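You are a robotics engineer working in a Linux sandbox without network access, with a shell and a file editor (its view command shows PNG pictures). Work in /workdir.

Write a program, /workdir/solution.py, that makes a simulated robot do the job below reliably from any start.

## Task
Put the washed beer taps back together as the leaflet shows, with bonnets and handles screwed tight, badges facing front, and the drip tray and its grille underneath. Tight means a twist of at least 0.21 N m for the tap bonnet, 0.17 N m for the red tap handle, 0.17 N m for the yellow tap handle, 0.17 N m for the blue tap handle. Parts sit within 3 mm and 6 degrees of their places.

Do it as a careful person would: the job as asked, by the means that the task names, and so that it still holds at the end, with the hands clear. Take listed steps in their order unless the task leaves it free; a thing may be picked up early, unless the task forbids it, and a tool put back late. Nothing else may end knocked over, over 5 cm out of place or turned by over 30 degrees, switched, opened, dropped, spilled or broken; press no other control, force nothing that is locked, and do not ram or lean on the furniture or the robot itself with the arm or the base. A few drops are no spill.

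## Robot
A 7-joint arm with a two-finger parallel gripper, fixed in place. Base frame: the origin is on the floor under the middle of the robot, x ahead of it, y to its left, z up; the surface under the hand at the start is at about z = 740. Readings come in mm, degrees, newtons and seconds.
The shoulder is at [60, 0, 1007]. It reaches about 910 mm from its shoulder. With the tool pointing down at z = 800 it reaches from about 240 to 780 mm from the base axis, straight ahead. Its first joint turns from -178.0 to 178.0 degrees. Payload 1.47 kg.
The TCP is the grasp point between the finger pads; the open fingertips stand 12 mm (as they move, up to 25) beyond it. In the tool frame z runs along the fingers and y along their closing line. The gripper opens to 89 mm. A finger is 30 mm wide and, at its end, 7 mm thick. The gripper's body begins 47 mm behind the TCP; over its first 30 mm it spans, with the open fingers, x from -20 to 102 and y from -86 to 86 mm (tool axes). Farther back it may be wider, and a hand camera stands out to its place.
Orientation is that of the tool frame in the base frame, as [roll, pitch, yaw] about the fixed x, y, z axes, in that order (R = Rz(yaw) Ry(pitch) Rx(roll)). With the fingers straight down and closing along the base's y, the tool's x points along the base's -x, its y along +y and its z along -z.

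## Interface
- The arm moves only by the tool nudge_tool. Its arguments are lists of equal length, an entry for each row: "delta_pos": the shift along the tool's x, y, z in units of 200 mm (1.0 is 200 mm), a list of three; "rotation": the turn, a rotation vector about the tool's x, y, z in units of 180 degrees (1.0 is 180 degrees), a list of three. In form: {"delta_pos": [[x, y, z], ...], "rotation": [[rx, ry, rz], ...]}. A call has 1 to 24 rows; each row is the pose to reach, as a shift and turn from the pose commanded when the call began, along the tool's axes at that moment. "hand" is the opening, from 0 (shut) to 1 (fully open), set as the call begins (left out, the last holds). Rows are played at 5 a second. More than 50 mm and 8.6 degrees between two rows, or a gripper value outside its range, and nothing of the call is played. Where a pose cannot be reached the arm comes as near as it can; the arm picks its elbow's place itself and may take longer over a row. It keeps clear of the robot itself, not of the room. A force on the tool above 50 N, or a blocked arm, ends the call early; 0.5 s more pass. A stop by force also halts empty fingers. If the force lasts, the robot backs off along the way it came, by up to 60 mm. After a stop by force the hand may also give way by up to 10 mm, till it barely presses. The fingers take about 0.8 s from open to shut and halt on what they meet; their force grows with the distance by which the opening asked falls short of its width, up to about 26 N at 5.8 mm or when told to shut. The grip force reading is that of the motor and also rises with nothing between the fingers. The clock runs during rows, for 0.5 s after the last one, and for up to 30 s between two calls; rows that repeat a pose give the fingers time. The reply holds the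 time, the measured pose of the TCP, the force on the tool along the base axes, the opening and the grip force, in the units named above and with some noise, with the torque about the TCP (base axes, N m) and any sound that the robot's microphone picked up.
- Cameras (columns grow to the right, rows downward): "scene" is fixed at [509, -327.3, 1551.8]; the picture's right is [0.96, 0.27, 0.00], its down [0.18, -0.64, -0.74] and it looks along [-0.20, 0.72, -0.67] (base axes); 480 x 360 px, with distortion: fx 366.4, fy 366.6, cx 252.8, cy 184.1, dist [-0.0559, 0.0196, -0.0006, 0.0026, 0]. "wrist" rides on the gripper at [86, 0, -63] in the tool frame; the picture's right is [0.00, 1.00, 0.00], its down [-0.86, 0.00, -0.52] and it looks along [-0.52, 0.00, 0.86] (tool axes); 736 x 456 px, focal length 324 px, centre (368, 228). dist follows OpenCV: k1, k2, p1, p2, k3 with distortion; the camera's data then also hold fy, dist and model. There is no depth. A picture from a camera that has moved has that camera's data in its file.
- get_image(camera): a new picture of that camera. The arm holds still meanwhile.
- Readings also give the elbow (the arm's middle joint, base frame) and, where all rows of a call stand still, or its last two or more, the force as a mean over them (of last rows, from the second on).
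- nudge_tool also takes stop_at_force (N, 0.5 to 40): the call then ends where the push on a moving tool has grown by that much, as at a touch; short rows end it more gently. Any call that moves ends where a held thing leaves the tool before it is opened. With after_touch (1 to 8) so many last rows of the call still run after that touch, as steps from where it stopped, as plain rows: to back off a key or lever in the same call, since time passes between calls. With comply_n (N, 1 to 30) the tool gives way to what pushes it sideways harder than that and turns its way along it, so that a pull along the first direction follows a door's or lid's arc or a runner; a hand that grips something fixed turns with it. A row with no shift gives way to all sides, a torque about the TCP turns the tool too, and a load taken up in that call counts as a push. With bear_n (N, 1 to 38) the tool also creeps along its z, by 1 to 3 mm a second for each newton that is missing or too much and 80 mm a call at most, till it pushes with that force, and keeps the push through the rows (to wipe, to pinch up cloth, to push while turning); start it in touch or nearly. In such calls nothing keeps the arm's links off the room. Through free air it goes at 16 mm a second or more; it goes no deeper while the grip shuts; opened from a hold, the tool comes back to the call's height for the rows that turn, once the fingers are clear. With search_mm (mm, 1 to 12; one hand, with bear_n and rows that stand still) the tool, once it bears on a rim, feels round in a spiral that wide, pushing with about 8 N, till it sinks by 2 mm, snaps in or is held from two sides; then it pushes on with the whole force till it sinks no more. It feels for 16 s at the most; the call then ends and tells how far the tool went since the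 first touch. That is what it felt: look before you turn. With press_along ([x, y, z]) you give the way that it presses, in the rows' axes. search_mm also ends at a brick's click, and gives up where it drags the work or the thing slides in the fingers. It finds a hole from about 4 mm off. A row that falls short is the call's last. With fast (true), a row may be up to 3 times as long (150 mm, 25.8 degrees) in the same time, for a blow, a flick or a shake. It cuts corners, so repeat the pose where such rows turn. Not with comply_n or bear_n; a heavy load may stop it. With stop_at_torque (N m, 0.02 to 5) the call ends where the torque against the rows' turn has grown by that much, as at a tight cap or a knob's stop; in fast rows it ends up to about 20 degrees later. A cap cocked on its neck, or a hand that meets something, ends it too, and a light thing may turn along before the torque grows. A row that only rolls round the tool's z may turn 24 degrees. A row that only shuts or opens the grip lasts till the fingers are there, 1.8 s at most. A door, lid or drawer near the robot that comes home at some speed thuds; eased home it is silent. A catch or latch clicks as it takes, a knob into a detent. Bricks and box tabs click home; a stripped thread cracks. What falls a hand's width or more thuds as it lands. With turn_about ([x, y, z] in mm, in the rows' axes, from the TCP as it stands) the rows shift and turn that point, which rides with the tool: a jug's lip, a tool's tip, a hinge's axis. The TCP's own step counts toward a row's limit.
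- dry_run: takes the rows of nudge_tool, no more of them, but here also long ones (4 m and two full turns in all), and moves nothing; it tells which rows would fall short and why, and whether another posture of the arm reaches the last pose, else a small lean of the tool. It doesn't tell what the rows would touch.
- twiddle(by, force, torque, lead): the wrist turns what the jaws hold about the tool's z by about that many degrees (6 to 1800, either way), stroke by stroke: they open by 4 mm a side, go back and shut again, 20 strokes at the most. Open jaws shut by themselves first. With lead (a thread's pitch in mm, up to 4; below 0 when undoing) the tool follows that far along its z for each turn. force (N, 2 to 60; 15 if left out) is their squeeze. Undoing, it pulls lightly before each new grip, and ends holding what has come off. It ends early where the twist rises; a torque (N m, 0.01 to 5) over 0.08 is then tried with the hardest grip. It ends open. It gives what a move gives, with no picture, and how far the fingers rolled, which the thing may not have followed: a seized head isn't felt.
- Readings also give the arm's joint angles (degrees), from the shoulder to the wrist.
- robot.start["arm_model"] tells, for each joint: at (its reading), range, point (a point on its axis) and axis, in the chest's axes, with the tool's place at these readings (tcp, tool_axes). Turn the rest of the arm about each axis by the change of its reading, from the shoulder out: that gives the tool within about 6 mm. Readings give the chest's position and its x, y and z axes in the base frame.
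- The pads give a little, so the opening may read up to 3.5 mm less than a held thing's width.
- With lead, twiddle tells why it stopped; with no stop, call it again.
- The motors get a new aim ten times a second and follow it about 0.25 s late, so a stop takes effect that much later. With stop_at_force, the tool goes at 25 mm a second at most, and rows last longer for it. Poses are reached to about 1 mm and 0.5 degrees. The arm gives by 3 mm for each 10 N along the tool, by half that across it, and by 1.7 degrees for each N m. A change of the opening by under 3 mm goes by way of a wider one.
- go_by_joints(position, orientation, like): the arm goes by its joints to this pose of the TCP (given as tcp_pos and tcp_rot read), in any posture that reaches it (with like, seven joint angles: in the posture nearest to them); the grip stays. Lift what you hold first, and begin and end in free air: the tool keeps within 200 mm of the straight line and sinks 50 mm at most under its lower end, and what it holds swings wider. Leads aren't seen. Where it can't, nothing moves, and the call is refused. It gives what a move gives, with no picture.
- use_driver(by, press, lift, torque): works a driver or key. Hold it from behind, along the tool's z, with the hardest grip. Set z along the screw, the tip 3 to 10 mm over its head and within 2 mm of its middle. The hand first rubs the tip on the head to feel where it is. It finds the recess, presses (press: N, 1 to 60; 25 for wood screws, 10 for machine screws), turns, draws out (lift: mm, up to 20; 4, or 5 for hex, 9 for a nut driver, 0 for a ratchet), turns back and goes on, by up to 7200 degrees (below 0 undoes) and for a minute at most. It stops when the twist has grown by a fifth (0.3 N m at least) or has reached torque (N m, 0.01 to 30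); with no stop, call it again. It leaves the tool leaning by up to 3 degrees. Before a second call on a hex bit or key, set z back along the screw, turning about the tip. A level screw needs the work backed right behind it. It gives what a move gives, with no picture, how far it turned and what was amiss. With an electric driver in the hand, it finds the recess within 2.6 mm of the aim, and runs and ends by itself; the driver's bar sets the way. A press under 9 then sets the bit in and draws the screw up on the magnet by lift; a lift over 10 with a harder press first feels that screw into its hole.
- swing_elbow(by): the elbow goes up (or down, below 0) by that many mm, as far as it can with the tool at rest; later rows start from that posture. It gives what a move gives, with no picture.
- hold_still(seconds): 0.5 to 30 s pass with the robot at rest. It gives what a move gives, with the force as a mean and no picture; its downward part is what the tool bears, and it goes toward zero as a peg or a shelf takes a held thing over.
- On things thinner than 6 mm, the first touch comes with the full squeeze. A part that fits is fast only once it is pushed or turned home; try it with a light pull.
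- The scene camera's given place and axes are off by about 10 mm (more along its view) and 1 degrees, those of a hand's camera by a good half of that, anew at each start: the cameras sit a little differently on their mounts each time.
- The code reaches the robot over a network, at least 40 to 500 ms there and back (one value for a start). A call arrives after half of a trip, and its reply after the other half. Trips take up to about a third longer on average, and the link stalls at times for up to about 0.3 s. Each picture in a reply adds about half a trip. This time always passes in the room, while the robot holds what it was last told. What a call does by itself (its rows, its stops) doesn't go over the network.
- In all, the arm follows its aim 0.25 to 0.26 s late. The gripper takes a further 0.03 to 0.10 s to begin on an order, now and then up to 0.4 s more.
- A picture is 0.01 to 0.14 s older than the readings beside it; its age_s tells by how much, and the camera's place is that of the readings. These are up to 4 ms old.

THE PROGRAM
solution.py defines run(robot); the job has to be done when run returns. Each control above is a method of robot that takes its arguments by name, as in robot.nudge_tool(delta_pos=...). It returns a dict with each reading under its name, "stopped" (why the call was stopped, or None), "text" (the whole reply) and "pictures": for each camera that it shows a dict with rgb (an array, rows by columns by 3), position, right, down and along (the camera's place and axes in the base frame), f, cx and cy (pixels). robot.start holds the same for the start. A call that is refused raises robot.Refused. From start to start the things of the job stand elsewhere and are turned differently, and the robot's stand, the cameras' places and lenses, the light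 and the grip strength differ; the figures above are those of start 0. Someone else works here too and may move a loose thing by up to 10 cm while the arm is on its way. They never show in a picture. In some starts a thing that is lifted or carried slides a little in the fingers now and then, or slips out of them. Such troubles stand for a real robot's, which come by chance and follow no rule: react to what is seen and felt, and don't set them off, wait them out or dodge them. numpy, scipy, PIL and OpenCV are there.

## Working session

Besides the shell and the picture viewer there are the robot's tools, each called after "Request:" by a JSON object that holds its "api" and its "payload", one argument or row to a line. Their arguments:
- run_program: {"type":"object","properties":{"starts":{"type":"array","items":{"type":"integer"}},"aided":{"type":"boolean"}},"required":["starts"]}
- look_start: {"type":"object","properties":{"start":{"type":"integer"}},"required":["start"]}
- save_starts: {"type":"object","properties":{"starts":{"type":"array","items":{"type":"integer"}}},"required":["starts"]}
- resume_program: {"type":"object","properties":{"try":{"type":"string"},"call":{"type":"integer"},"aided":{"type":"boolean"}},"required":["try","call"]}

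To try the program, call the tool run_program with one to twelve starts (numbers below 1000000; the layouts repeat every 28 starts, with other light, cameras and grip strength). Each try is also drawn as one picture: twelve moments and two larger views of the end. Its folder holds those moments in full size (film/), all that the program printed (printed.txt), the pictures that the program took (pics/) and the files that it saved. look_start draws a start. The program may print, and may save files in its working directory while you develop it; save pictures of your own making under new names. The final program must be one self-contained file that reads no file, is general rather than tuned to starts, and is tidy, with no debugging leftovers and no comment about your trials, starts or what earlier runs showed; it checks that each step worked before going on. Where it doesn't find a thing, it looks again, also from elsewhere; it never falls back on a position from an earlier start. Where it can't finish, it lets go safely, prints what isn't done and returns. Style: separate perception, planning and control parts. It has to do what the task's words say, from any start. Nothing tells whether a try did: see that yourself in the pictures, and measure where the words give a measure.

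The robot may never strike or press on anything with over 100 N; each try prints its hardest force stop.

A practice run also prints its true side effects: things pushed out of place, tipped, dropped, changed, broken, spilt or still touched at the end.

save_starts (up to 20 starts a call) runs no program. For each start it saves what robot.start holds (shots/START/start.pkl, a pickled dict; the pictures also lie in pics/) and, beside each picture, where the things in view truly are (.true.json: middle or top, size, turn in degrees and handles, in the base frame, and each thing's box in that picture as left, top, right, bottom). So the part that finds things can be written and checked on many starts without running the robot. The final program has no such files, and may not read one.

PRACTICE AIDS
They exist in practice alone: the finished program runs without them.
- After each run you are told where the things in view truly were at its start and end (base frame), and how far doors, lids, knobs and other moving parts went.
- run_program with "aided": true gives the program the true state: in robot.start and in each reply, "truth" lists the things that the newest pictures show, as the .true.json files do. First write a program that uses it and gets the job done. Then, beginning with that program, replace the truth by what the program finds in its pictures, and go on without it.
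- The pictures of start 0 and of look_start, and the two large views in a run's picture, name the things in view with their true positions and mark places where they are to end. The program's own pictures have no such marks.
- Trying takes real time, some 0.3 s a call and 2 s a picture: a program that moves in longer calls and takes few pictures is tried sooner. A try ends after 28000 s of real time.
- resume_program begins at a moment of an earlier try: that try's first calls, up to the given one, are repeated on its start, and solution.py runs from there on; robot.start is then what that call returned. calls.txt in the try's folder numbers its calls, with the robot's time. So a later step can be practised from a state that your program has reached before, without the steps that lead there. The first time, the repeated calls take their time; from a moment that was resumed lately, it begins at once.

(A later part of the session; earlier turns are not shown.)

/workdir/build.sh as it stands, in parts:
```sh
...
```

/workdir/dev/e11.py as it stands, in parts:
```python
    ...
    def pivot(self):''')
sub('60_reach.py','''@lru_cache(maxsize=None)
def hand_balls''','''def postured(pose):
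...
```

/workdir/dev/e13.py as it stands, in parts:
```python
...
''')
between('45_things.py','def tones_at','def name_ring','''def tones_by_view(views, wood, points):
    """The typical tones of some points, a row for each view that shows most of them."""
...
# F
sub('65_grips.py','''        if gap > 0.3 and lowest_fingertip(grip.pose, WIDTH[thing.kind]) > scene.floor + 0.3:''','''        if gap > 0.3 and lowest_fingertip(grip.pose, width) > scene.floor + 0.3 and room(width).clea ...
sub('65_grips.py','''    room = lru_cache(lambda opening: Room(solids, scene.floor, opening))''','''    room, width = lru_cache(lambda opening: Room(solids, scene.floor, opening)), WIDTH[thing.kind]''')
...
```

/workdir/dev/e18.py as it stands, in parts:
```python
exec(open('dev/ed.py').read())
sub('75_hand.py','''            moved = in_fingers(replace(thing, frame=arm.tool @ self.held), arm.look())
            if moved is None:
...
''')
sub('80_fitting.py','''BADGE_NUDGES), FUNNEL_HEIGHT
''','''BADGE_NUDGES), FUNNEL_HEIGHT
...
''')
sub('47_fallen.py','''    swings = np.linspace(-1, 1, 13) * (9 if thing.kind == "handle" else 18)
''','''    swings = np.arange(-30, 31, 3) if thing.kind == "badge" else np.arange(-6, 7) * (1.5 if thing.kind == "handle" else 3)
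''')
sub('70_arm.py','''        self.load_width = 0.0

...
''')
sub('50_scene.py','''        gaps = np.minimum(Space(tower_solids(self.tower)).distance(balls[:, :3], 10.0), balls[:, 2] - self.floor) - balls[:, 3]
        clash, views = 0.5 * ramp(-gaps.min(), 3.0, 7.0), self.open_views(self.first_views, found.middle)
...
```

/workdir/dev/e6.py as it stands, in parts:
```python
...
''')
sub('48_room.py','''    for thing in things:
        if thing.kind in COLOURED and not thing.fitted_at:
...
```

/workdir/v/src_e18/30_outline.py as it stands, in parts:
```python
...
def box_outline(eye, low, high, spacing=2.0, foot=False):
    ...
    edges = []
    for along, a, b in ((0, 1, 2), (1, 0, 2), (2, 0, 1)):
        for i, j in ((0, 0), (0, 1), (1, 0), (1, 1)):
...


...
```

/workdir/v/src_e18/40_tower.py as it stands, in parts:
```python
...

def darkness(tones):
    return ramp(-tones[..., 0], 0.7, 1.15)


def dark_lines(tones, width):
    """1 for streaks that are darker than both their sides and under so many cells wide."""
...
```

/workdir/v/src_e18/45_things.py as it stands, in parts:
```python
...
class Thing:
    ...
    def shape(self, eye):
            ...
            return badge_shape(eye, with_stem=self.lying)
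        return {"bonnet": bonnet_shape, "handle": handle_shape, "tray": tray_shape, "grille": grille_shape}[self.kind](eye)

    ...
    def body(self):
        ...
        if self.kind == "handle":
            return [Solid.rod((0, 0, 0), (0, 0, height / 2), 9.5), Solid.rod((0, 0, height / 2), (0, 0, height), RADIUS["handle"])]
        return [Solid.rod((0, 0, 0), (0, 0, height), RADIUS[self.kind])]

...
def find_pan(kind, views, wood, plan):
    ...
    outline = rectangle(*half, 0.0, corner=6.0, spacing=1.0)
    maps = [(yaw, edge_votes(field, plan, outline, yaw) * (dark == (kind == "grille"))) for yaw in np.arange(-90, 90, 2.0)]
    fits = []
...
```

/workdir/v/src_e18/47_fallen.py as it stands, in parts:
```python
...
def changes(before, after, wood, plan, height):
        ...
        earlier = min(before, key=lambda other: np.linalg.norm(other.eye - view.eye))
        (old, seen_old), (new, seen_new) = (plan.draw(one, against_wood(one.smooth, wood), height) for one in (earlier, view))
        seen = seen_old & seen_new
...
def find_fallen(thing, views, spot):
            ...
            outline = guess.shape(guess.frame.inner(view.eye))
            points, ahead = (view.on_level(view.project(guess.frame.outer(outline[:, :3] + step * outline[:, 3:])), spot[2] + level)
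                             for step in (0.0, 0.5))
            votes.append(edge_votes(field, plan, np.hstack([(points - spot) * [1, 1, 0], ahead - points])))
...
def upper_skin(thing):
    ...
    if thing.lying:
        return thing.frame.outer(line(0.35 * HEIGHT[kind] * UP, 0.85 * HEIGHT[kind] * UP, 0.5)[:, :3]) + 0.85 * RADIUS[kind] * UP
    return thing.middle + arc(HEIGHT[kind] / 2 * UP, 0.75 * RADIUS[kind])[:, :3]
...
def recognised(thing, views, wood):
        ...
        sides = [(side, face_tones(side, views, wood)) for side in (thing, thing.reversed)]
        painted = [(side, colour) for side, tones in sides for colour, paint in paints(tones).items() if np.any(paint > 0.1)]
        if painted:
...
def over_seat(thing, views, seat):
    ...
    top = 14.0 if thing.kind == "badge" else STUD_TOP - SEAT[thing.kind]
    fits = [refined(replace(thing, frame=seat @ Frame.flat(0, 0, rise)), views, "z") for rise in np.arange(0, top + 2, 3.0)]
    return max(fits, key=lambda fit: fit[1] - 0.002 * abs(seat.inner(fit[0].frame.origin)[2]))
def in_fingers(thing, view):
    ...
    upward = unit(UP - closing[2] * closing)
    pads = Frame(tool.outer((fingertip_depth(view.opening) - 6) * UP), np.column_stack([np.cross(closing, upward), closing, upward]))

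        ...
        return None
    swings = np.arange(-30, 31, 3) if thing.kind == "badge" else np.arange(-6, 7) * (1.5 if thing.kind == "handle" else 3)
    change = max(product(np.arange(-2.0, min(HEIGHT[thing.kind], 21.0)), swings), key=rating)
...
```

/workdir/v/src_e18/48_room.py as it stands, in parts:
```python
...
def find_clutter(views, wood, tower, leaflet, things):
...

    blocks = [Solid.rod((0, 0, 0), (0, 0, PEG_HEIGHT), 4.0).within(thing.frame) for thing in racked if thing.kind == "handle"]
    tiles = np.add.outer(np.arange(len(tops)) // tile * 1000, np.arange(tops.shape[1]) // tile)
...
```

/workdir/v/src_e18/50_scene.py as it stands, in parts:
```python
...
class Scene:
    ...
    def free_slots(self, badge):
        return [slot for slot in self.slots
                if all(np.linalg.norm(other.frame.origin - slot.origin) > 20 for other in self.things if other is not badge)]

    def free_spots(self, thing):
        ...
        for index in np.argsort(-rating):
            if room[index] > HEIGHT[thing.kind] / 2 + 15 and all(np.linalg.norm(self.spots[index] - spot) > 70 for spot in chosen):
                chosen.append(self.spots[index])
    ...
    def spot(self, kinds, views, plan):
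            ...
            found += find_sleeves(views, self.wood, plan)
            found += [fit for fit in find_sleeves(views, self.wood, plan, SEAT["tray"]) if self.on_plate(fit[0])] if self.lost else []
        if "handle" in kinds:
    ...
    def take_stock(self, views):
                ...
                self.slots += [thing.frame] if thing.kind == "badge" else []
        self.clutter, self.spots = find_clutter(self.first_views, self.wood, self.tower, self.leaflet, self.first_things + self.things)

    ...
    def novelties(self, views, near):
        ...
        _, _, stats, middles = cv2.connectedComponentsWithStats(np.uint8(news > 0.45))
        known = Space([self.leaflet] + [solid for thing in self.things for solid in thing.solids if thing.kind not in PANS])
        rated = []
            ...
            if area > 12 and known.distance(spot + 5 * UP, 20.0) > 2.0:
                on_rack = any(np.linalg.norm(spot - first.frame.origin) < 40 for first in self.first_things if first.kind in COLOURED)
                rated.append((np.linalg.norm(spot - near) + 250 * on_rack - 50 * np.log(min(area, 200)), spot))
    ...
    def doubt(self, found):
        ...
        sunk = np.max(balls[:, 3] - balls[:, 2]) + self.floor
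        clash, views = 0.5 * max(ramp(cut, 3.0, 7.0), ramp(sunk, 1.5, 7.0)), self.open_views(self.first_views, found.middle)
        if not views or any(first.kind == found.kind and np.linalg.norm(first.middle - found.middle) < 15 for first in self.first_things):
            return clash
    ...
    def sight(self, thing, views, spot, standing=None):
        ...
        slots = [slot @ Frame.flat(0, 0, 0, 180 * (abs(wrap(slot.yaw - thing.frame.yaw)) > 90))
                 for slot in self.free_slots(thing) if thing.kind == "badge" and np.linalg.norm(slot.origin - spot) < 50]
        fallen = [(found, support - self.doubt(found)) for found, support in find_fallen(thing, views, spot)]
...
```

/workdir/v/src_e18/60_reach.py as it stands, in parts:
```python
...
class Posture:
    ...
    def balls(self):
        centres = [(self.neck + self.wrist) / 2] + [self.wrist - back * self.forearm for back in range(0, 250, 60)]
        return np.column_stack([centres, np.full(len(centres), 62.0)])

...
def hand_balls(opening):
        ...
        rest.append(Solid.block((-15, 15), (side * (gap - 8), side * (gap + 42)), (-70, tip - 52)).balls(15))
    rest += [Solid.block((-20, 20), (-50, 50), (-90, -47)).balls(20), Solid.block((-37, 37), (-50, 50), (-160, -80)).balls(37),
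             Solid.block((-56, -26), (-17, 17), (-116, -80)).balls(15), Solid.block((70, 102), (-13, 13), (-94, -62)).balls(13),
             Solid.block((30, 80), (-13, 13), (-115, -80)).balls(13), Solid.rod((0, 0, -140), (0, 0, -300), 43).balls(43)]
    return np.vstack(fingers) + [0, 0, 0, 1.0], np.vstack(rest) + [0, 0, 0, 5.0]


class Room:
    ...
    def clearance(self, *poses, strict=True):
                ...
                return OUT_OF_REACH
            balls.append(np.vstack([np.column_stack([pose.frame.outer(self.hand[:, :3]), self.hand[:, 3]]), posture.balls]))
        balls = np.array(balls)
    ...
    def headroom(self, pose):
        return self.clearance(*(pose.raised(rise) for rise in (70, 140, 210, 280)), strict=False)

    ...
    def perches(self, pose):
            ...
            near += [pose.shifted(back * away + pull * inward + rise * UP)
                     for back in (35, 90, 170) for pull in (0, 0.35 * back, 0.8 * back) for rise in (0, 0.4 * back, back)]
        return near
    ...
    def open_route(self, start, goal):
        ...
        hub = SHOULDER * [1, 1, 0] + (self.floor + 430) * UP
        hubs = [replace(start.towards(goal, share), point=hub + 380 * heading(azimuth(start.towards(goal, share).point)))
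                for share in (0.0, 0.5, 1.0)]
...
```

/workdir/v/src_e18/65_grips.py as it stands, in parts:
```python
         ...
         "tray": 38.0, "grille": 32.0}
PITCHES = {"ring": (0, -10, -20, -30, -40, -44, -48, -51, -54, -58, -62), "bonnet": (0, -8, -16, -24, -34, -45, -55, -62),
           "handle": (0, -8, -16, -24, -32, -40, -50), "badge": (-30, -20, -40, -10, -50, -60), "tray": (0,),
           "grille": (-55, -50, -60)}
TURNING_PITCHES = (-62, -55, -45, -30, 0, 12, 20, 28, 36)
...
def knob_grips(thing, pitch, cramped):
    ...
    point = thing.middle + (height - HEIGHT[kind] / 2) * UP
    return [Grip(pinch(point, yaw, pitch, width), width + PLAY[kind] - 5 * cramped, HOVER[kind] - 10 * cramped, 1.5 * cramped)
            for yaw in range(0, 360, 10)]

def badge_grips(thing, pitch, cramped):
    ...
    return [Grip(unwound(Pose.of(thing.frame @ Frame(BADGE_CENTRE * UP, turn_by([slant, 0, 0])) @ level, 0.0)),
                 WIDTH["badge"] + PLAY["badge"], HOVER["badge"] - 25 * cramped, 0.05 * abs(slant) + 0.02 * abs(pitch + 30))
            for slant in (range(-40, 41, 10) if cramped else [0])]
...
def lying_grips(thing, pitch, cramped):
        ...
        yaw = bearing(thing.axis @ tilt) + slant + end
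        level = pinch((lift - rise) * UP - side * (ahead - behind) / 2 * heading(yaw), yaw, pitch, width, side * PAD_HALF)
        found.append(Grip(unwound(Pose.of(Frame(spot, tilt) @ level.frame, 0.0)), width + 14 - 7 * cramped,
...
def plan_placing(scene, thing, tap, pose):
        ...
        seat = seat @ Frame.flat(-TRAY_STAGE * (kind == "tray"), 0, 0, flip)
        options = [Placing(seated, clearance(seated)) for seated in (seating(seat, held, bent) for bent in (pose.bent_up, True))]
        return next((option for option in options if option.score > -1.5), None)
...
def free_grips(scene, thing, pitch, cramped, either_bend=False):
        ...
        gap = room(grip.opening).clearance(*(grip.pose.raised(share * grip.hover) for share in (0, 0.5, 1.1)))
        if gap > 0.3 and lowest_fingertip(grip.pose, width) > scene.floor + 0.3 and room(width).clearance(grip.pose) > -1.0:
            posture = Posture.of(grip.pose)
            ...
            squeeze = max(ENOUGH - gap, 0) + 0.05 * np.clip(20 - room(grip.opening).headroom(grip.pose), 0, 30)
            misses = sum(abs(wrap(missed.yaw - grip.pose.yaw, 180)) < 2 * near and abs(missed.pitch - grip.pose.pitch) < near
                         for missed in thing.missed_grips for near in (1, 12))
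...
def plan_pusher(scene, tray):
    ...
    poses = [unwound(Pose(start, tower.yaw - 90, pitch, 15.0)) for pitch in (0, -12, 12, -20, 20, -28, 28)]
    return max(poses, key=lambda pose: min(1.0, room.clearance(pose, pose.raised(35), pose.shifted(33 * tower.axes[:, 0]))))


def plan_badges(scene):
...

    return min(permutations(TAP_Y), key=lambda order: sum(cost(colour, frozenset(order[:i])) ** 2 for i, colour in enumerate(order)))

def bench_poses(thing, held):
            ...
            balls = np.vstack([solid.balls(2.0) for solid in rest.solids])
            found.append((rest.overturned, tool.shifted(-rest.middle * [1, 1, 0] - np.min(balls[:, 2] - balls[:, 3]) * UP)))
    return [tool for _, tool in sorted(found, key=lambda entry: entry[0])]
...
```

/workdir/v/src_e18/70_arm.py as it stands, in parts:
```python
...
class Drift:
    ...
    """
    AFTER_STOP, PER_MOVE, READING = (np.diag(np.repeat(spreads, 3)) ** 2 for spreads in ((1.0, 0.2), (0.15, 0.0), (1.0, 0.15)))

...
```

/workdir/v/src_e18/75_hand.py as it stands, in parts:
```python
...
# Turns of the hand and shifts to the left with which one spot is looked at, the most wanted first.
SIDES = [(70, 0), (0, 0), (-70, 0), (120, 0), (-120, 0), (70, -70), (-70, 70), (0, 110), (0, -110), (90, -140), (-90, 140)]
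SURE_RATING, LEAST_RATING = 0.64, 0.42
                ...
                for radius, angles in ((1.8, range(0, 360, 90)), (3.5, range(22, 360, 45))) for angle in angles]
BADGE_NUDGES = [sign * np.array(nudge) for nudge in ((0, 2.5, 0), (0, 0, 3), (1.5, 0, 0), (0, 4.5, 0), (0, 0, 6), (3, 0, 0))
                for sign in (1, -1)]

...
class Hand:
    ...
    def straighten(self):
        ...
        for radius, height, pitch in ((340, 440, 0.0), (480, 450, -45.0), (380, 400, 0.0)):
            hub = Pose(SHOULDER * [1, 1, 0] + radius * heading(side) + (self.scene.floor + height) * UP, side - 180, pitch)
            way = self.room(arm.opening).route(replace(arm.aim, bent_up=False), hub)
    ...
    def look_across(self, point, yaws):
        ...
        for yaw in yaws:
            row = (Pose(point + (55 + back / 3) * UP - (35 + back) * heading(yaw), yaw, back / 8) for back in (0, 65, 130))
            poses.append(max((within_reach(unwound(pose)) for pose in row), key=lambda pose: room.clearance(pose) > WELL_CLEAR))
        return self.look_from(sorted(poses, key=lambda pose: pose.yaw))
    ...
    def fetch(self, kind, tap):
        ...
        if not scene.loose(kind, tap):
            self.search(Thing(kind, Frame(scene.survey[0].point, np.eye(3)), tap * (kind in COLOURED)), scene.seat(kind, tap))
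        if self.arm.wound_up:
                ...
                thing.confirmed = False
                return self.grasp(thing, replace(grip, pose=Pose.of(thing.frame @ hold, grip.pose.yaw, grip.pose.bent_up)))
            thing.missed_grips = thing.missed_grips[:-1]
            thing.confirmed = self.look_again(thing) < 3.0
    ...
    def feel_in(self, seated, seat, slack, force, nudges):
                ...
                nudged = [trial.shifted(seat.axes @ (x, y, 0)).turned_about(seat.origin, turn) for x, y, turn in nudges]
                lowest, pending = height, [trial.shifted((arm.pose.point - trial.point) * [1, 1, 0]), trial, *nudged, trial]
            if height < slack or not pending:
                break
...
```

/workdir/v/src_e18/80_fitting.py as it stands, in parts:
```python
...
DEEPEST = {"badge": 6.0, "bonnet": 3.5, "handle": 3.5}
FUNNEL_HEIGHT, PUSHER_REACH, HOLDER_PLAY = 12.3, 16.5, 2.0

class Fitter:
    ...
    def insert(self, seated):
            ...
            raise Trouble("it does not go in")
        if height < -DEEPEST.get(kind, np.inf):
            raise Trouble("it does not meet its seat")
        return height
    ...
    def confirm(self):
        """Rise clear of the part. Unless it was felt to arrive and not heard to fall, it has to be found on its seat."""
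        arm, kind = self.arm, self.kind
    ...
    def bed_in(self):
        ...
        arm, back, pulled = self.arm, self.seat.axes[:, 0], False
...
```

```bash
cd /workdir && cp solution.py v/before_wrap.py && cat > dev/e19.py <<'E'
exec(open('dev/ed.py').read())
def brk(f, a, b, indent):
    sub(f, a+' '+b, a+'\n'+' '*indent+b)
brk('45_things.py','"tray": tray_shape,','"grille": grille_shape}',16)
brk('45_things.py','(0, 0, height / 2), 9.5),','Solid.rod((0, 0, height / 2)',20)
brk('45_things.py','(dark == (kind == "grille")))','for yaw in np.arange(-90',12)
brk('47_fallen.py','against_wood(one.smooth, wood), height)','for one in (earlier',44)
sub('47_fallen.py','''            points, ahead = (view.on_level(view.project(guess.frame.outer(outline[:, :3] + step * outline[:, 3:])), spot[2] + level)
                             for step in (0.0, 0.5))''','''            points, ahead = (view.on_level(view.project(guess.frame.outer(outline[:, :3] + step * outline[:, 3:])),
                                           spot[2] + level) for step in (0.0, 0.5))''')
sub('47_fallen.py','''return thing.frame.outer(line(0.35 * HEIGHT[kind] * UP, 0.85 * HEIGHT[kind] * UP, 0.5)[:, :3]) + 0.85 * RADIUS[kind] * UP''','''return (thing.frame.outer(line(0.35 * HEIGHT[kind] * UP, 0.85 * HEIGHT[kind] * UP, 0.5)[:, :3])
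                + 0.85 * RADIUS[kind] * UP)''')
brk('47_fallen.py','for side, tones in sides','for colour, paint in paints',19)
brk('47_fallen.py','Frame.flat(0, 0, rise)), views, "z")','for rise in',12)
brk('47_fallen.py','(fingertip_depth(view.opening) - 6) * UP),','np.column_stack',17)
sub('47_fallen.py','''swings = np.arange(-30, 31, 3) if thing.kind == "badge" else np.arange(-6, 7) * (1.5 if thing.kind == "handle" else 3)''','''swings = (np.arange(-30, 31, 3) if thing.kind == "badge"
              else np.arange(-6, 7) * (1.5 if thing.kind == "handle" else 3))''')
brk('48_room.py','4.0).within(thing.frame)','for thing in racked if',14)
sub('50_scene.py','''                if all(np.linalg.norm(other.frame.origin - slot.origin) > 20 for other in self.things if other is not badge)]''','''                if all(np.linalg.norm(other.frame.origin - slot.origin) > 20
                       for other in self.things if other is not badge)]''')
sub('50_scene.py','''if room[index] > HEIGHT[thing.kind] / 2 + 15 and all(np.linalg.norm(self.spots[index] - spot) > 70 for spot in chosen):''','''if (room[index] > HEIGHT[thing.kind] / 2 + 15
                    and all(np.linalg.norm(self.spots[index] - spot) > 70 for spot in chosen)):''')
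brk('50_scene.py','plan, SEAT["tray"])','if self.on_plate(fit[0])]',22)
brk('50_scene.py','self.tower, self.leaflet,','self.first_things + self.things)',48)
brk('50_scene.py','[solid for thing in self.things for solid in thing.solids','if thing.kind not in PANS])',40)
brk('50_scene.py','first.frame.origin) < 40','for first in self.first_things if',30)
sub('50_scene.py','''        clash, views = 0.5 * max(ramp(cut, 3.0, 7.0), ramp(sunk, 1.5, 7.0)), self.open_views(self.first_views, found.middle)
''','''        clash, views = (0.5 * max(ramp(cut, 3.0, 7.0), ramp(sunk, 1.5, 7.0)),
                        self.open_views(self.first_views, found.middle))
''')
brk('50_scene.py','found.middle) < 15','for first in self.first_things):',28)
brk('50_scene.py','for slot in self.free_slots(thing)','if thing.kind == "badge" and np.linalg.norm(slot.origin - spot)',17)
sub('60_reach.py','''    rest += [Solid.block((-20, 20), (-50, 50), (-90, -47)).balls(20), Solid.block((-37, 37), (-50, 50), (-160, -80)).balls(37),
             Solid.block((-56, -26), (-17, 17), (-116, -80)).balls(15), Solid.block((70, 102), (-13, 13), (-94, -62)).balls(13),
             Solid.block((30, 80), (-13, 13), (-115, -80)).balls(13), Solid.rod((0, 0, -140), (0, 0, -300), 43).balls(43)]''','''    rest += [Solid.block((-20, 20), (-50, 50), (-90, -47)).balls(20),
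             Solid.block((-37, 37), (-50, 50), (-160, -80)).balls(37),
             Solid.block((-56, -26), (-17, 17), (-116, -80)).balls(15),
             Solid.block((70, 102), (-13, 13), (-94, -62)).balls(13),
             Solid.block((30, 80), (-13, 13), (-115, -80)).balls(13),
             Solid.rod((0, 0, -140), (0, 0, -300), 43).balls(43)]''')
brk('60_reach.py','self.hand[:, 3]]),','posture.balls]))',36)
brk('60_reach.py','(0, 0.35 * back, 0.8 * back)','for rise in (0, 0.4',21)
brk('60_reach.py','[replace(start.towards(goal, share),','point=hub + 380',24)
sub('65_grips.py','''PITCHES = {"ring": (0, -10, -20, -30, -40, -44, -48, -51, -54, -58, -62), "bonnet": (0, -8, -16, -24, -34, -45, -55, -62),
           "handle": (0, -8, -16, -24, -32, -40, -50), "badge": (-30, -20, -40, -10, -50, -60), "tray": (0,),
           "grille": (-55, -50, -60)}''','''PITCHES = {"ring": (0, -10, -20, -30, -40, -44, -48, -51, -54, -58, -62),
           "bonnet": (0, -8, -16, -24, -34, -45, -55, -62), "handle": (0, -8, -16, -24, -32, -40, -50),
           "badge": (-30, -20, -40, -10, -50, -60), "tray": (0,), "grille": (-55, -50, -60)}''')
sub('65_grips.py','''width + PLAY[kind] - 5 * cramped, HOVER[kind] - 10 * cramped, 1.5 * cramped)
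            for yaw in range(0, 360, 10)]''','''width + PLAY[kind] - 5 * cramped,
                 HOVER[kind] - 10 * cramped, 1.5 * cramped) for yaw in range(0, 360, 10)]''')
brk('65_grips.py','HOVER["badge"] - 25 * cramped,','0.05 * abs(slant) + 0.02',17)
brk('65_grips.py','(ahead - behind) / 2 * heading(yaw),','yaw, pitch, width, side * PAD_HALF)',22)
brk('65_grips.py','[Placing(seated, clearance(seated))','for seated in (seating(seat, held, bent)',19)
sub('65_grips.py','''if gap > 0.3 and lowest_fingertip(grip.pose, width) > scene.floor + 0.3 and room(width).clearance(grip.pose) > -1.0:''','''if (gap > 0.3 and lowest_fingertip(grip.pose, width) > scene.floor + 0.3
                and room(width).clearance(grip.pose) > -1.0):''')
brk('65_grips.py','180)) < 2 * near','and abs(missed.pitch',25)
sub('65_grips.py','''min(1.0, room.clearance(pose, pose.raised(35), pose.shifted(33 * tower.axes[:, 0]))))''','''min(1.0, room.clearance(pose, pose.raised(35),
                                                               pose.shifted(33 * tower.axes[:, 0]))))''')
brk('65_grips.py','return min(permutations(TAP_Y),','key=lambda order',15)
brk('65_grips.py','found.append((rest.overturned,','tool.shifted(-rest.middle',26)
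brk('70_arm.py','(np.diag(np.repeat(spreads, 3)) ** 2','for spreads in',37)
brk('75_hand.py','(70, -70), (-70, 70),','(0, 110), (0, -110)',9)
sub('75_hand.py','''BADGE_NUDGES = [sign * np.array(nudge) for nudge in ((0, 2.5, 0),''','''BADGE_NUDGES = [sign * np.array(nudge)
                for nudge in ((0, 2.5, 0),''')
brk('75_hand.py','(self.scene.floor + height) * UP,','side - 180, pitch)',23)
brk('75_hand.py','yaw, back / 8)','for back in (0, 65, 130))',19)
brk('75_hand.py','for pose in row),','key=lambda pose: room.clearance(pose) > WELL_CLEAR',29)
brk('75_hand.py','tap * (kind in COLOURED)),','scene.seat(kind, tap))',24)
sub('75_hand.py','''replace(grip, pose=Pose.of(thing.frame @ hold, grip.pose.yaw, grip.pose.bent_up)))''','''replace(grip, pose=Pose.of(thing.frame @ hold, grip.pose.yaw,
                                                                    grip.pose.bent_up)))''')
brk('75_hand.py','trial.point) * [1, 1, 0]),','trial, *nudged, trial]',43)
brk('80_fitting.py','ends = [grip.pose.raised(-TIP_LIFT)','for grip in pan_grips',16)
E
python dev/e19.py && ./build.sh && python - <<'E'
import ast
print(ast.dump(ast.parse(open('solution.py').read()))==ast.dump(ast.parse(open('v/before_wrap.py').read())))
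E
cat > dev/e20.py <<'E'
exec(open('dev/ed.py').read())
sub('40_tower.py','''def darkness(tones):
    return ramp(-tones[..., 0], 0.7, 1.15)


''','')
sub('80_fitting.py','''"""Rise clear of the part. Unless it was felt to arrive and not heard to fall, it has to be found on its seat."""''','''"""Rise clear of the part, and find it on its seat unless it was felt to arrive and not heard to fall."""''')
sub('50_scene.py','''        clash, views = (0.5 * max(ramp(cut, 3.0, 7.0), ramp(sunk, 1.5, 7.0)),
                        self.open_views(self.first_views, found.middle))
''','''        clash = 0.5 * max(ramp(cut, 3.0, 7.0), ramp(sunk, 1.5, 7.0))
        views = self.open_views(self.first_views, found.middle)
''')
sub('30_outline.py','for along, a, b in ((0, 1, 2), (1, 0, 2), (2, 0, 1)):','for a, b in ((1, 2), (0, 2), (0, 1)):')
sub('75_hand.py','''                return self.grasp(thing, replace(grip, pose=Pose.of(thing.frame @ hold, grip.pose.yaw,
                                                                    grip.pose.bent_up)))''','''                pose = Pose.of(thing.frame @ hold, grip.pose.yaw, grip.pose.bent_up)
                return self.grasp(thing, replace(grip, pose=pose))''')
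sub('75_hand.py','''                lowest, pending = height, [trial.shifted((arm.pose.point - trial.point) * [1, 1, 0]),
                                           trial, *nudged, trial]''','''                given_way = trial.shifted((arm.pose.point - trial.point) * [1, 1, 0])
                lowest, pending = height, [given_way, trial, *nudged, trial]''')
sub('80_fitting.py','''        if height < -DEEPEST.get(kind, np.inf):
''','''        astray = kind not in PANS and np.linalg.norm((self.arm.pose.point - seated.point)[:2]) > FARTHEST_ASIDE
        if astray or height < -DEEPEST.get(kind, np.inf):
''')
sub('80_fitting.py','''FUNNEL_HEIGHT, PUSHER_REACH, HOLDER_PLAY = 12.3, 16.5, 2.0''','''FUNNEL_HEIGHT, PUSHER_REACH, HOLDER_PLAY, FARTHEST_ASIDE = 12.3, 16.5, 2.0, 13.0''')
E
python dev/e20.py && ./build.sh && python dev/unused.py; awk 'length>120' solution.py | wc -l
grep -h "lets go off" runs/0[34]*/log.txt | python -c "
import sys,re,numpy as np
v=[]
for l in sys.stdin:
    m=re.search(r'off \[(.*)\]',l); x=np.array(m.group(1).split(),float); v.append(np.hypot(*x[:2]))
v=np.sort(v); print(len(v), v[-25:].round(1))"
```

```text
2840 solution.py
True
2837 solution.py
unused run 2822
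locals tray_shape 819 {'eye'}
locals leaflet_shape 1113 {'eye'}
locals plan_clearing 1922 {'_tap'}
0Traceback (most recent call last):
  File "<string>", line 5, in <module>
    m=re.search(r'off \[(.*)\]',l); x=np.array(m.group(1).split(),float); v.append(np.hypot(*x[:2]))
                                      ~~~~~~~~^^^^^^^^^^^^^^^^^^^^^^^^^^
ValueError: could not convert string to float: '6.3]'
```

```bash
cd /workdir && grep "lets go off" runs/0[34]*/log.txt | python -c "
import sys,re,numpy as np
v=[]
for l in sys.stdin:
    m=re.search(r'off \[([^\]]*)\]',l); x=np.array(m.group(1).split(),float); v.append((np.hypot(*x[:2]),l.strip()[:170]))
v.sort(); print(len(v)); print(np.percentile([a for a,b in v],[50,70,80,90]))
for a,b in v[-6:]: print(round(a,1),b)"; grep "rests at" runs/0[34]*/log.txt | python -c "
import sys,re,numpy as np
v=[]
for l in sys.stdin:
    m=re.search(r'off \[([^\]]*)\]',l); x=np.array(m.group(1).split(),float); v.append((np.hypot(*x[:2]),l.strip()[:170]))
v.sort(); print(len(v))
for a,b in v[-10:]: print(round(a,1),b)"
```

```text
368
[ 0.63245553  1.1166842   1.70176318 12.85811023]
24.8 runs/036_start159/log.txt:   [201] 1981s lets go off [14.6 20.1  3.8] F [-0.3, 0.1, 2.6] Tz -0.01 w 24.7 28.3
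25.6 runs/040_start150/log.txt:   [120] 1377s lets go off [13.  22.1  6.6] F [1.2, 1.9, 0.8] Tz -0.04 w 24.1 28.0
26.5 runs/036_start4/log.txt:   [233] 1886s lets go off [16.4 20.8  3.9] F [-2.4, 2.3, 1.0] Tz 0.02 w 24.5 27.9
27.7 runs/039_start176/log.txt:   [79] 723s lets go off [14.6 23.5  2.1] F [-0.8, -0.6, 0.7] Tz 0.0 w 28.9 28.1
27.8 runs/040_start4/log.txt:   [90] 1094s lets go off [17.  22.   4.1] F [-2.8, 1.6, 2.8] Tz -0.01 w 24.4 28.5
32.4 runs/041_start176/log.txt:   [101] 1346s lets go off [-5.2 32.   4.3] F [5.1, 4.8, 1.3] Tz 0.14 w 24.9 28.5
912
2.1 runs/041_start176/log.txt:   [99] 1289s rests at 12.9 off [-0.5  2. ] turn 0 F [-1.9, 2.2, 1.5] Tz 0.0 w 18.5 27.7 in row 9: the force on the tool
2.1 runs/039_start176/log.txt:   [67] 546s rests at -2.1 off [-1.9  1. ] turn 0 F [-0.1, 0.5, 0.7] Tz -0.01 w 29.2 28.0 in row 7: the force on the tool
2.4 runs/032_start135/log.txt:   [105] 1236s rests at 0.2 off [-0.6 -2.3] turn 0 F [0.6, 0.8, -1.0] Tz -0.01 w 2.7 19.4 in row 6: the force on the tool
2.4 runs/034_start158/log.txt:   [67] 1009s rests at 0.1 off [1.4 2. ] turn 0 F [0.7, -0.4, -0.6] Tz -0.04 w 2.8 25.5 in row 5: the force on the tool
2.6 runs/036_start176/log.txt:   [397] 3382s rests at -1.8 off [-2.6  0.5] turn 0 F [-0.9, -1.2, -3.1] Tz -0.01 w 29.5 27.5 in row 7: the force on the tool
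2.9 runs/032_start1/log.txt:   [16] 152s rests at -0.2 off [1.  2.7] turn -6 F [0.5, 0.4, 1.7] Tz -0.05 w 57.5 23.8 in row 7: the force on the tool
2.9 runs/040_start147/log.txt:   [134] 1666s rests at -4.3 off [-1.   2.7] turn 0 F [-0.7, 0.2, 5.4] Tz 0.02 w 24.4 27.6
3.3 runs/040_start160/log.txt:   [81] 1062s rests at -0.7 off [ 3.3 -0.3] turn 0 F [0.7, 0.4, 0.2] Tz 0.01 w 28.6 28.9 in row 7: the force on the tool
3.3 runs/039_start176/log.txt:   [79] 720s rests at -2.3 off [-3.3  0.5] turn 0 F [1.7, -0.4, -1.1] Tz 0.0 w 28.9 28.1 in row 7: the force on the tool
4.6 runs/032_start21/log.txt:   [65] 739s rests at 8.0 off [4.3 1.6] turn 0 F [5.7, 0.0, -0.4] Tz 0.0 w 18.6 28.0 in row 9: the force on the tool
```

```bash
cd /workdir && cat > dev/e21.py <<'E'
exec(open('dev/ed.py').read())
sub('80_fitting.py','''        astray = kind not in PANS and np.linalg.norm((self.arm.pose.point - seated.point)[:2]) > FARTHEST_ASIDE
        if astray or height < -DEEPEST.get(kind, np.inf):
''','''        if height < -DEEPEST.get(kind, np.inf):
''')
sub('80_fitting.py','''FUNNEL_HEIGHT, PUSHER_REACH, HOLDER_PLAY, FARTHEST_ASIDE = 12.3, 16.5, 2.0, 13.0''','''FUNNEL_HEIGHT, PUSHER_REACH, HOLDER_PLAY = 12.3, 16.5, 2.0''')
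E
python dev/e21.py && ./build.sh && python dev/unused.py && cp solution.py dev/cand_042.py && rm -rf v/src_e21 && cp -r src v/src_e21
```

```text
2836 solution.py
unused run 2821
locals tray_shape 819 {'eye'}
locals leaflet_shape 1113 {'eye'}
locals plan_clearing 1922 {'_tap'}
```

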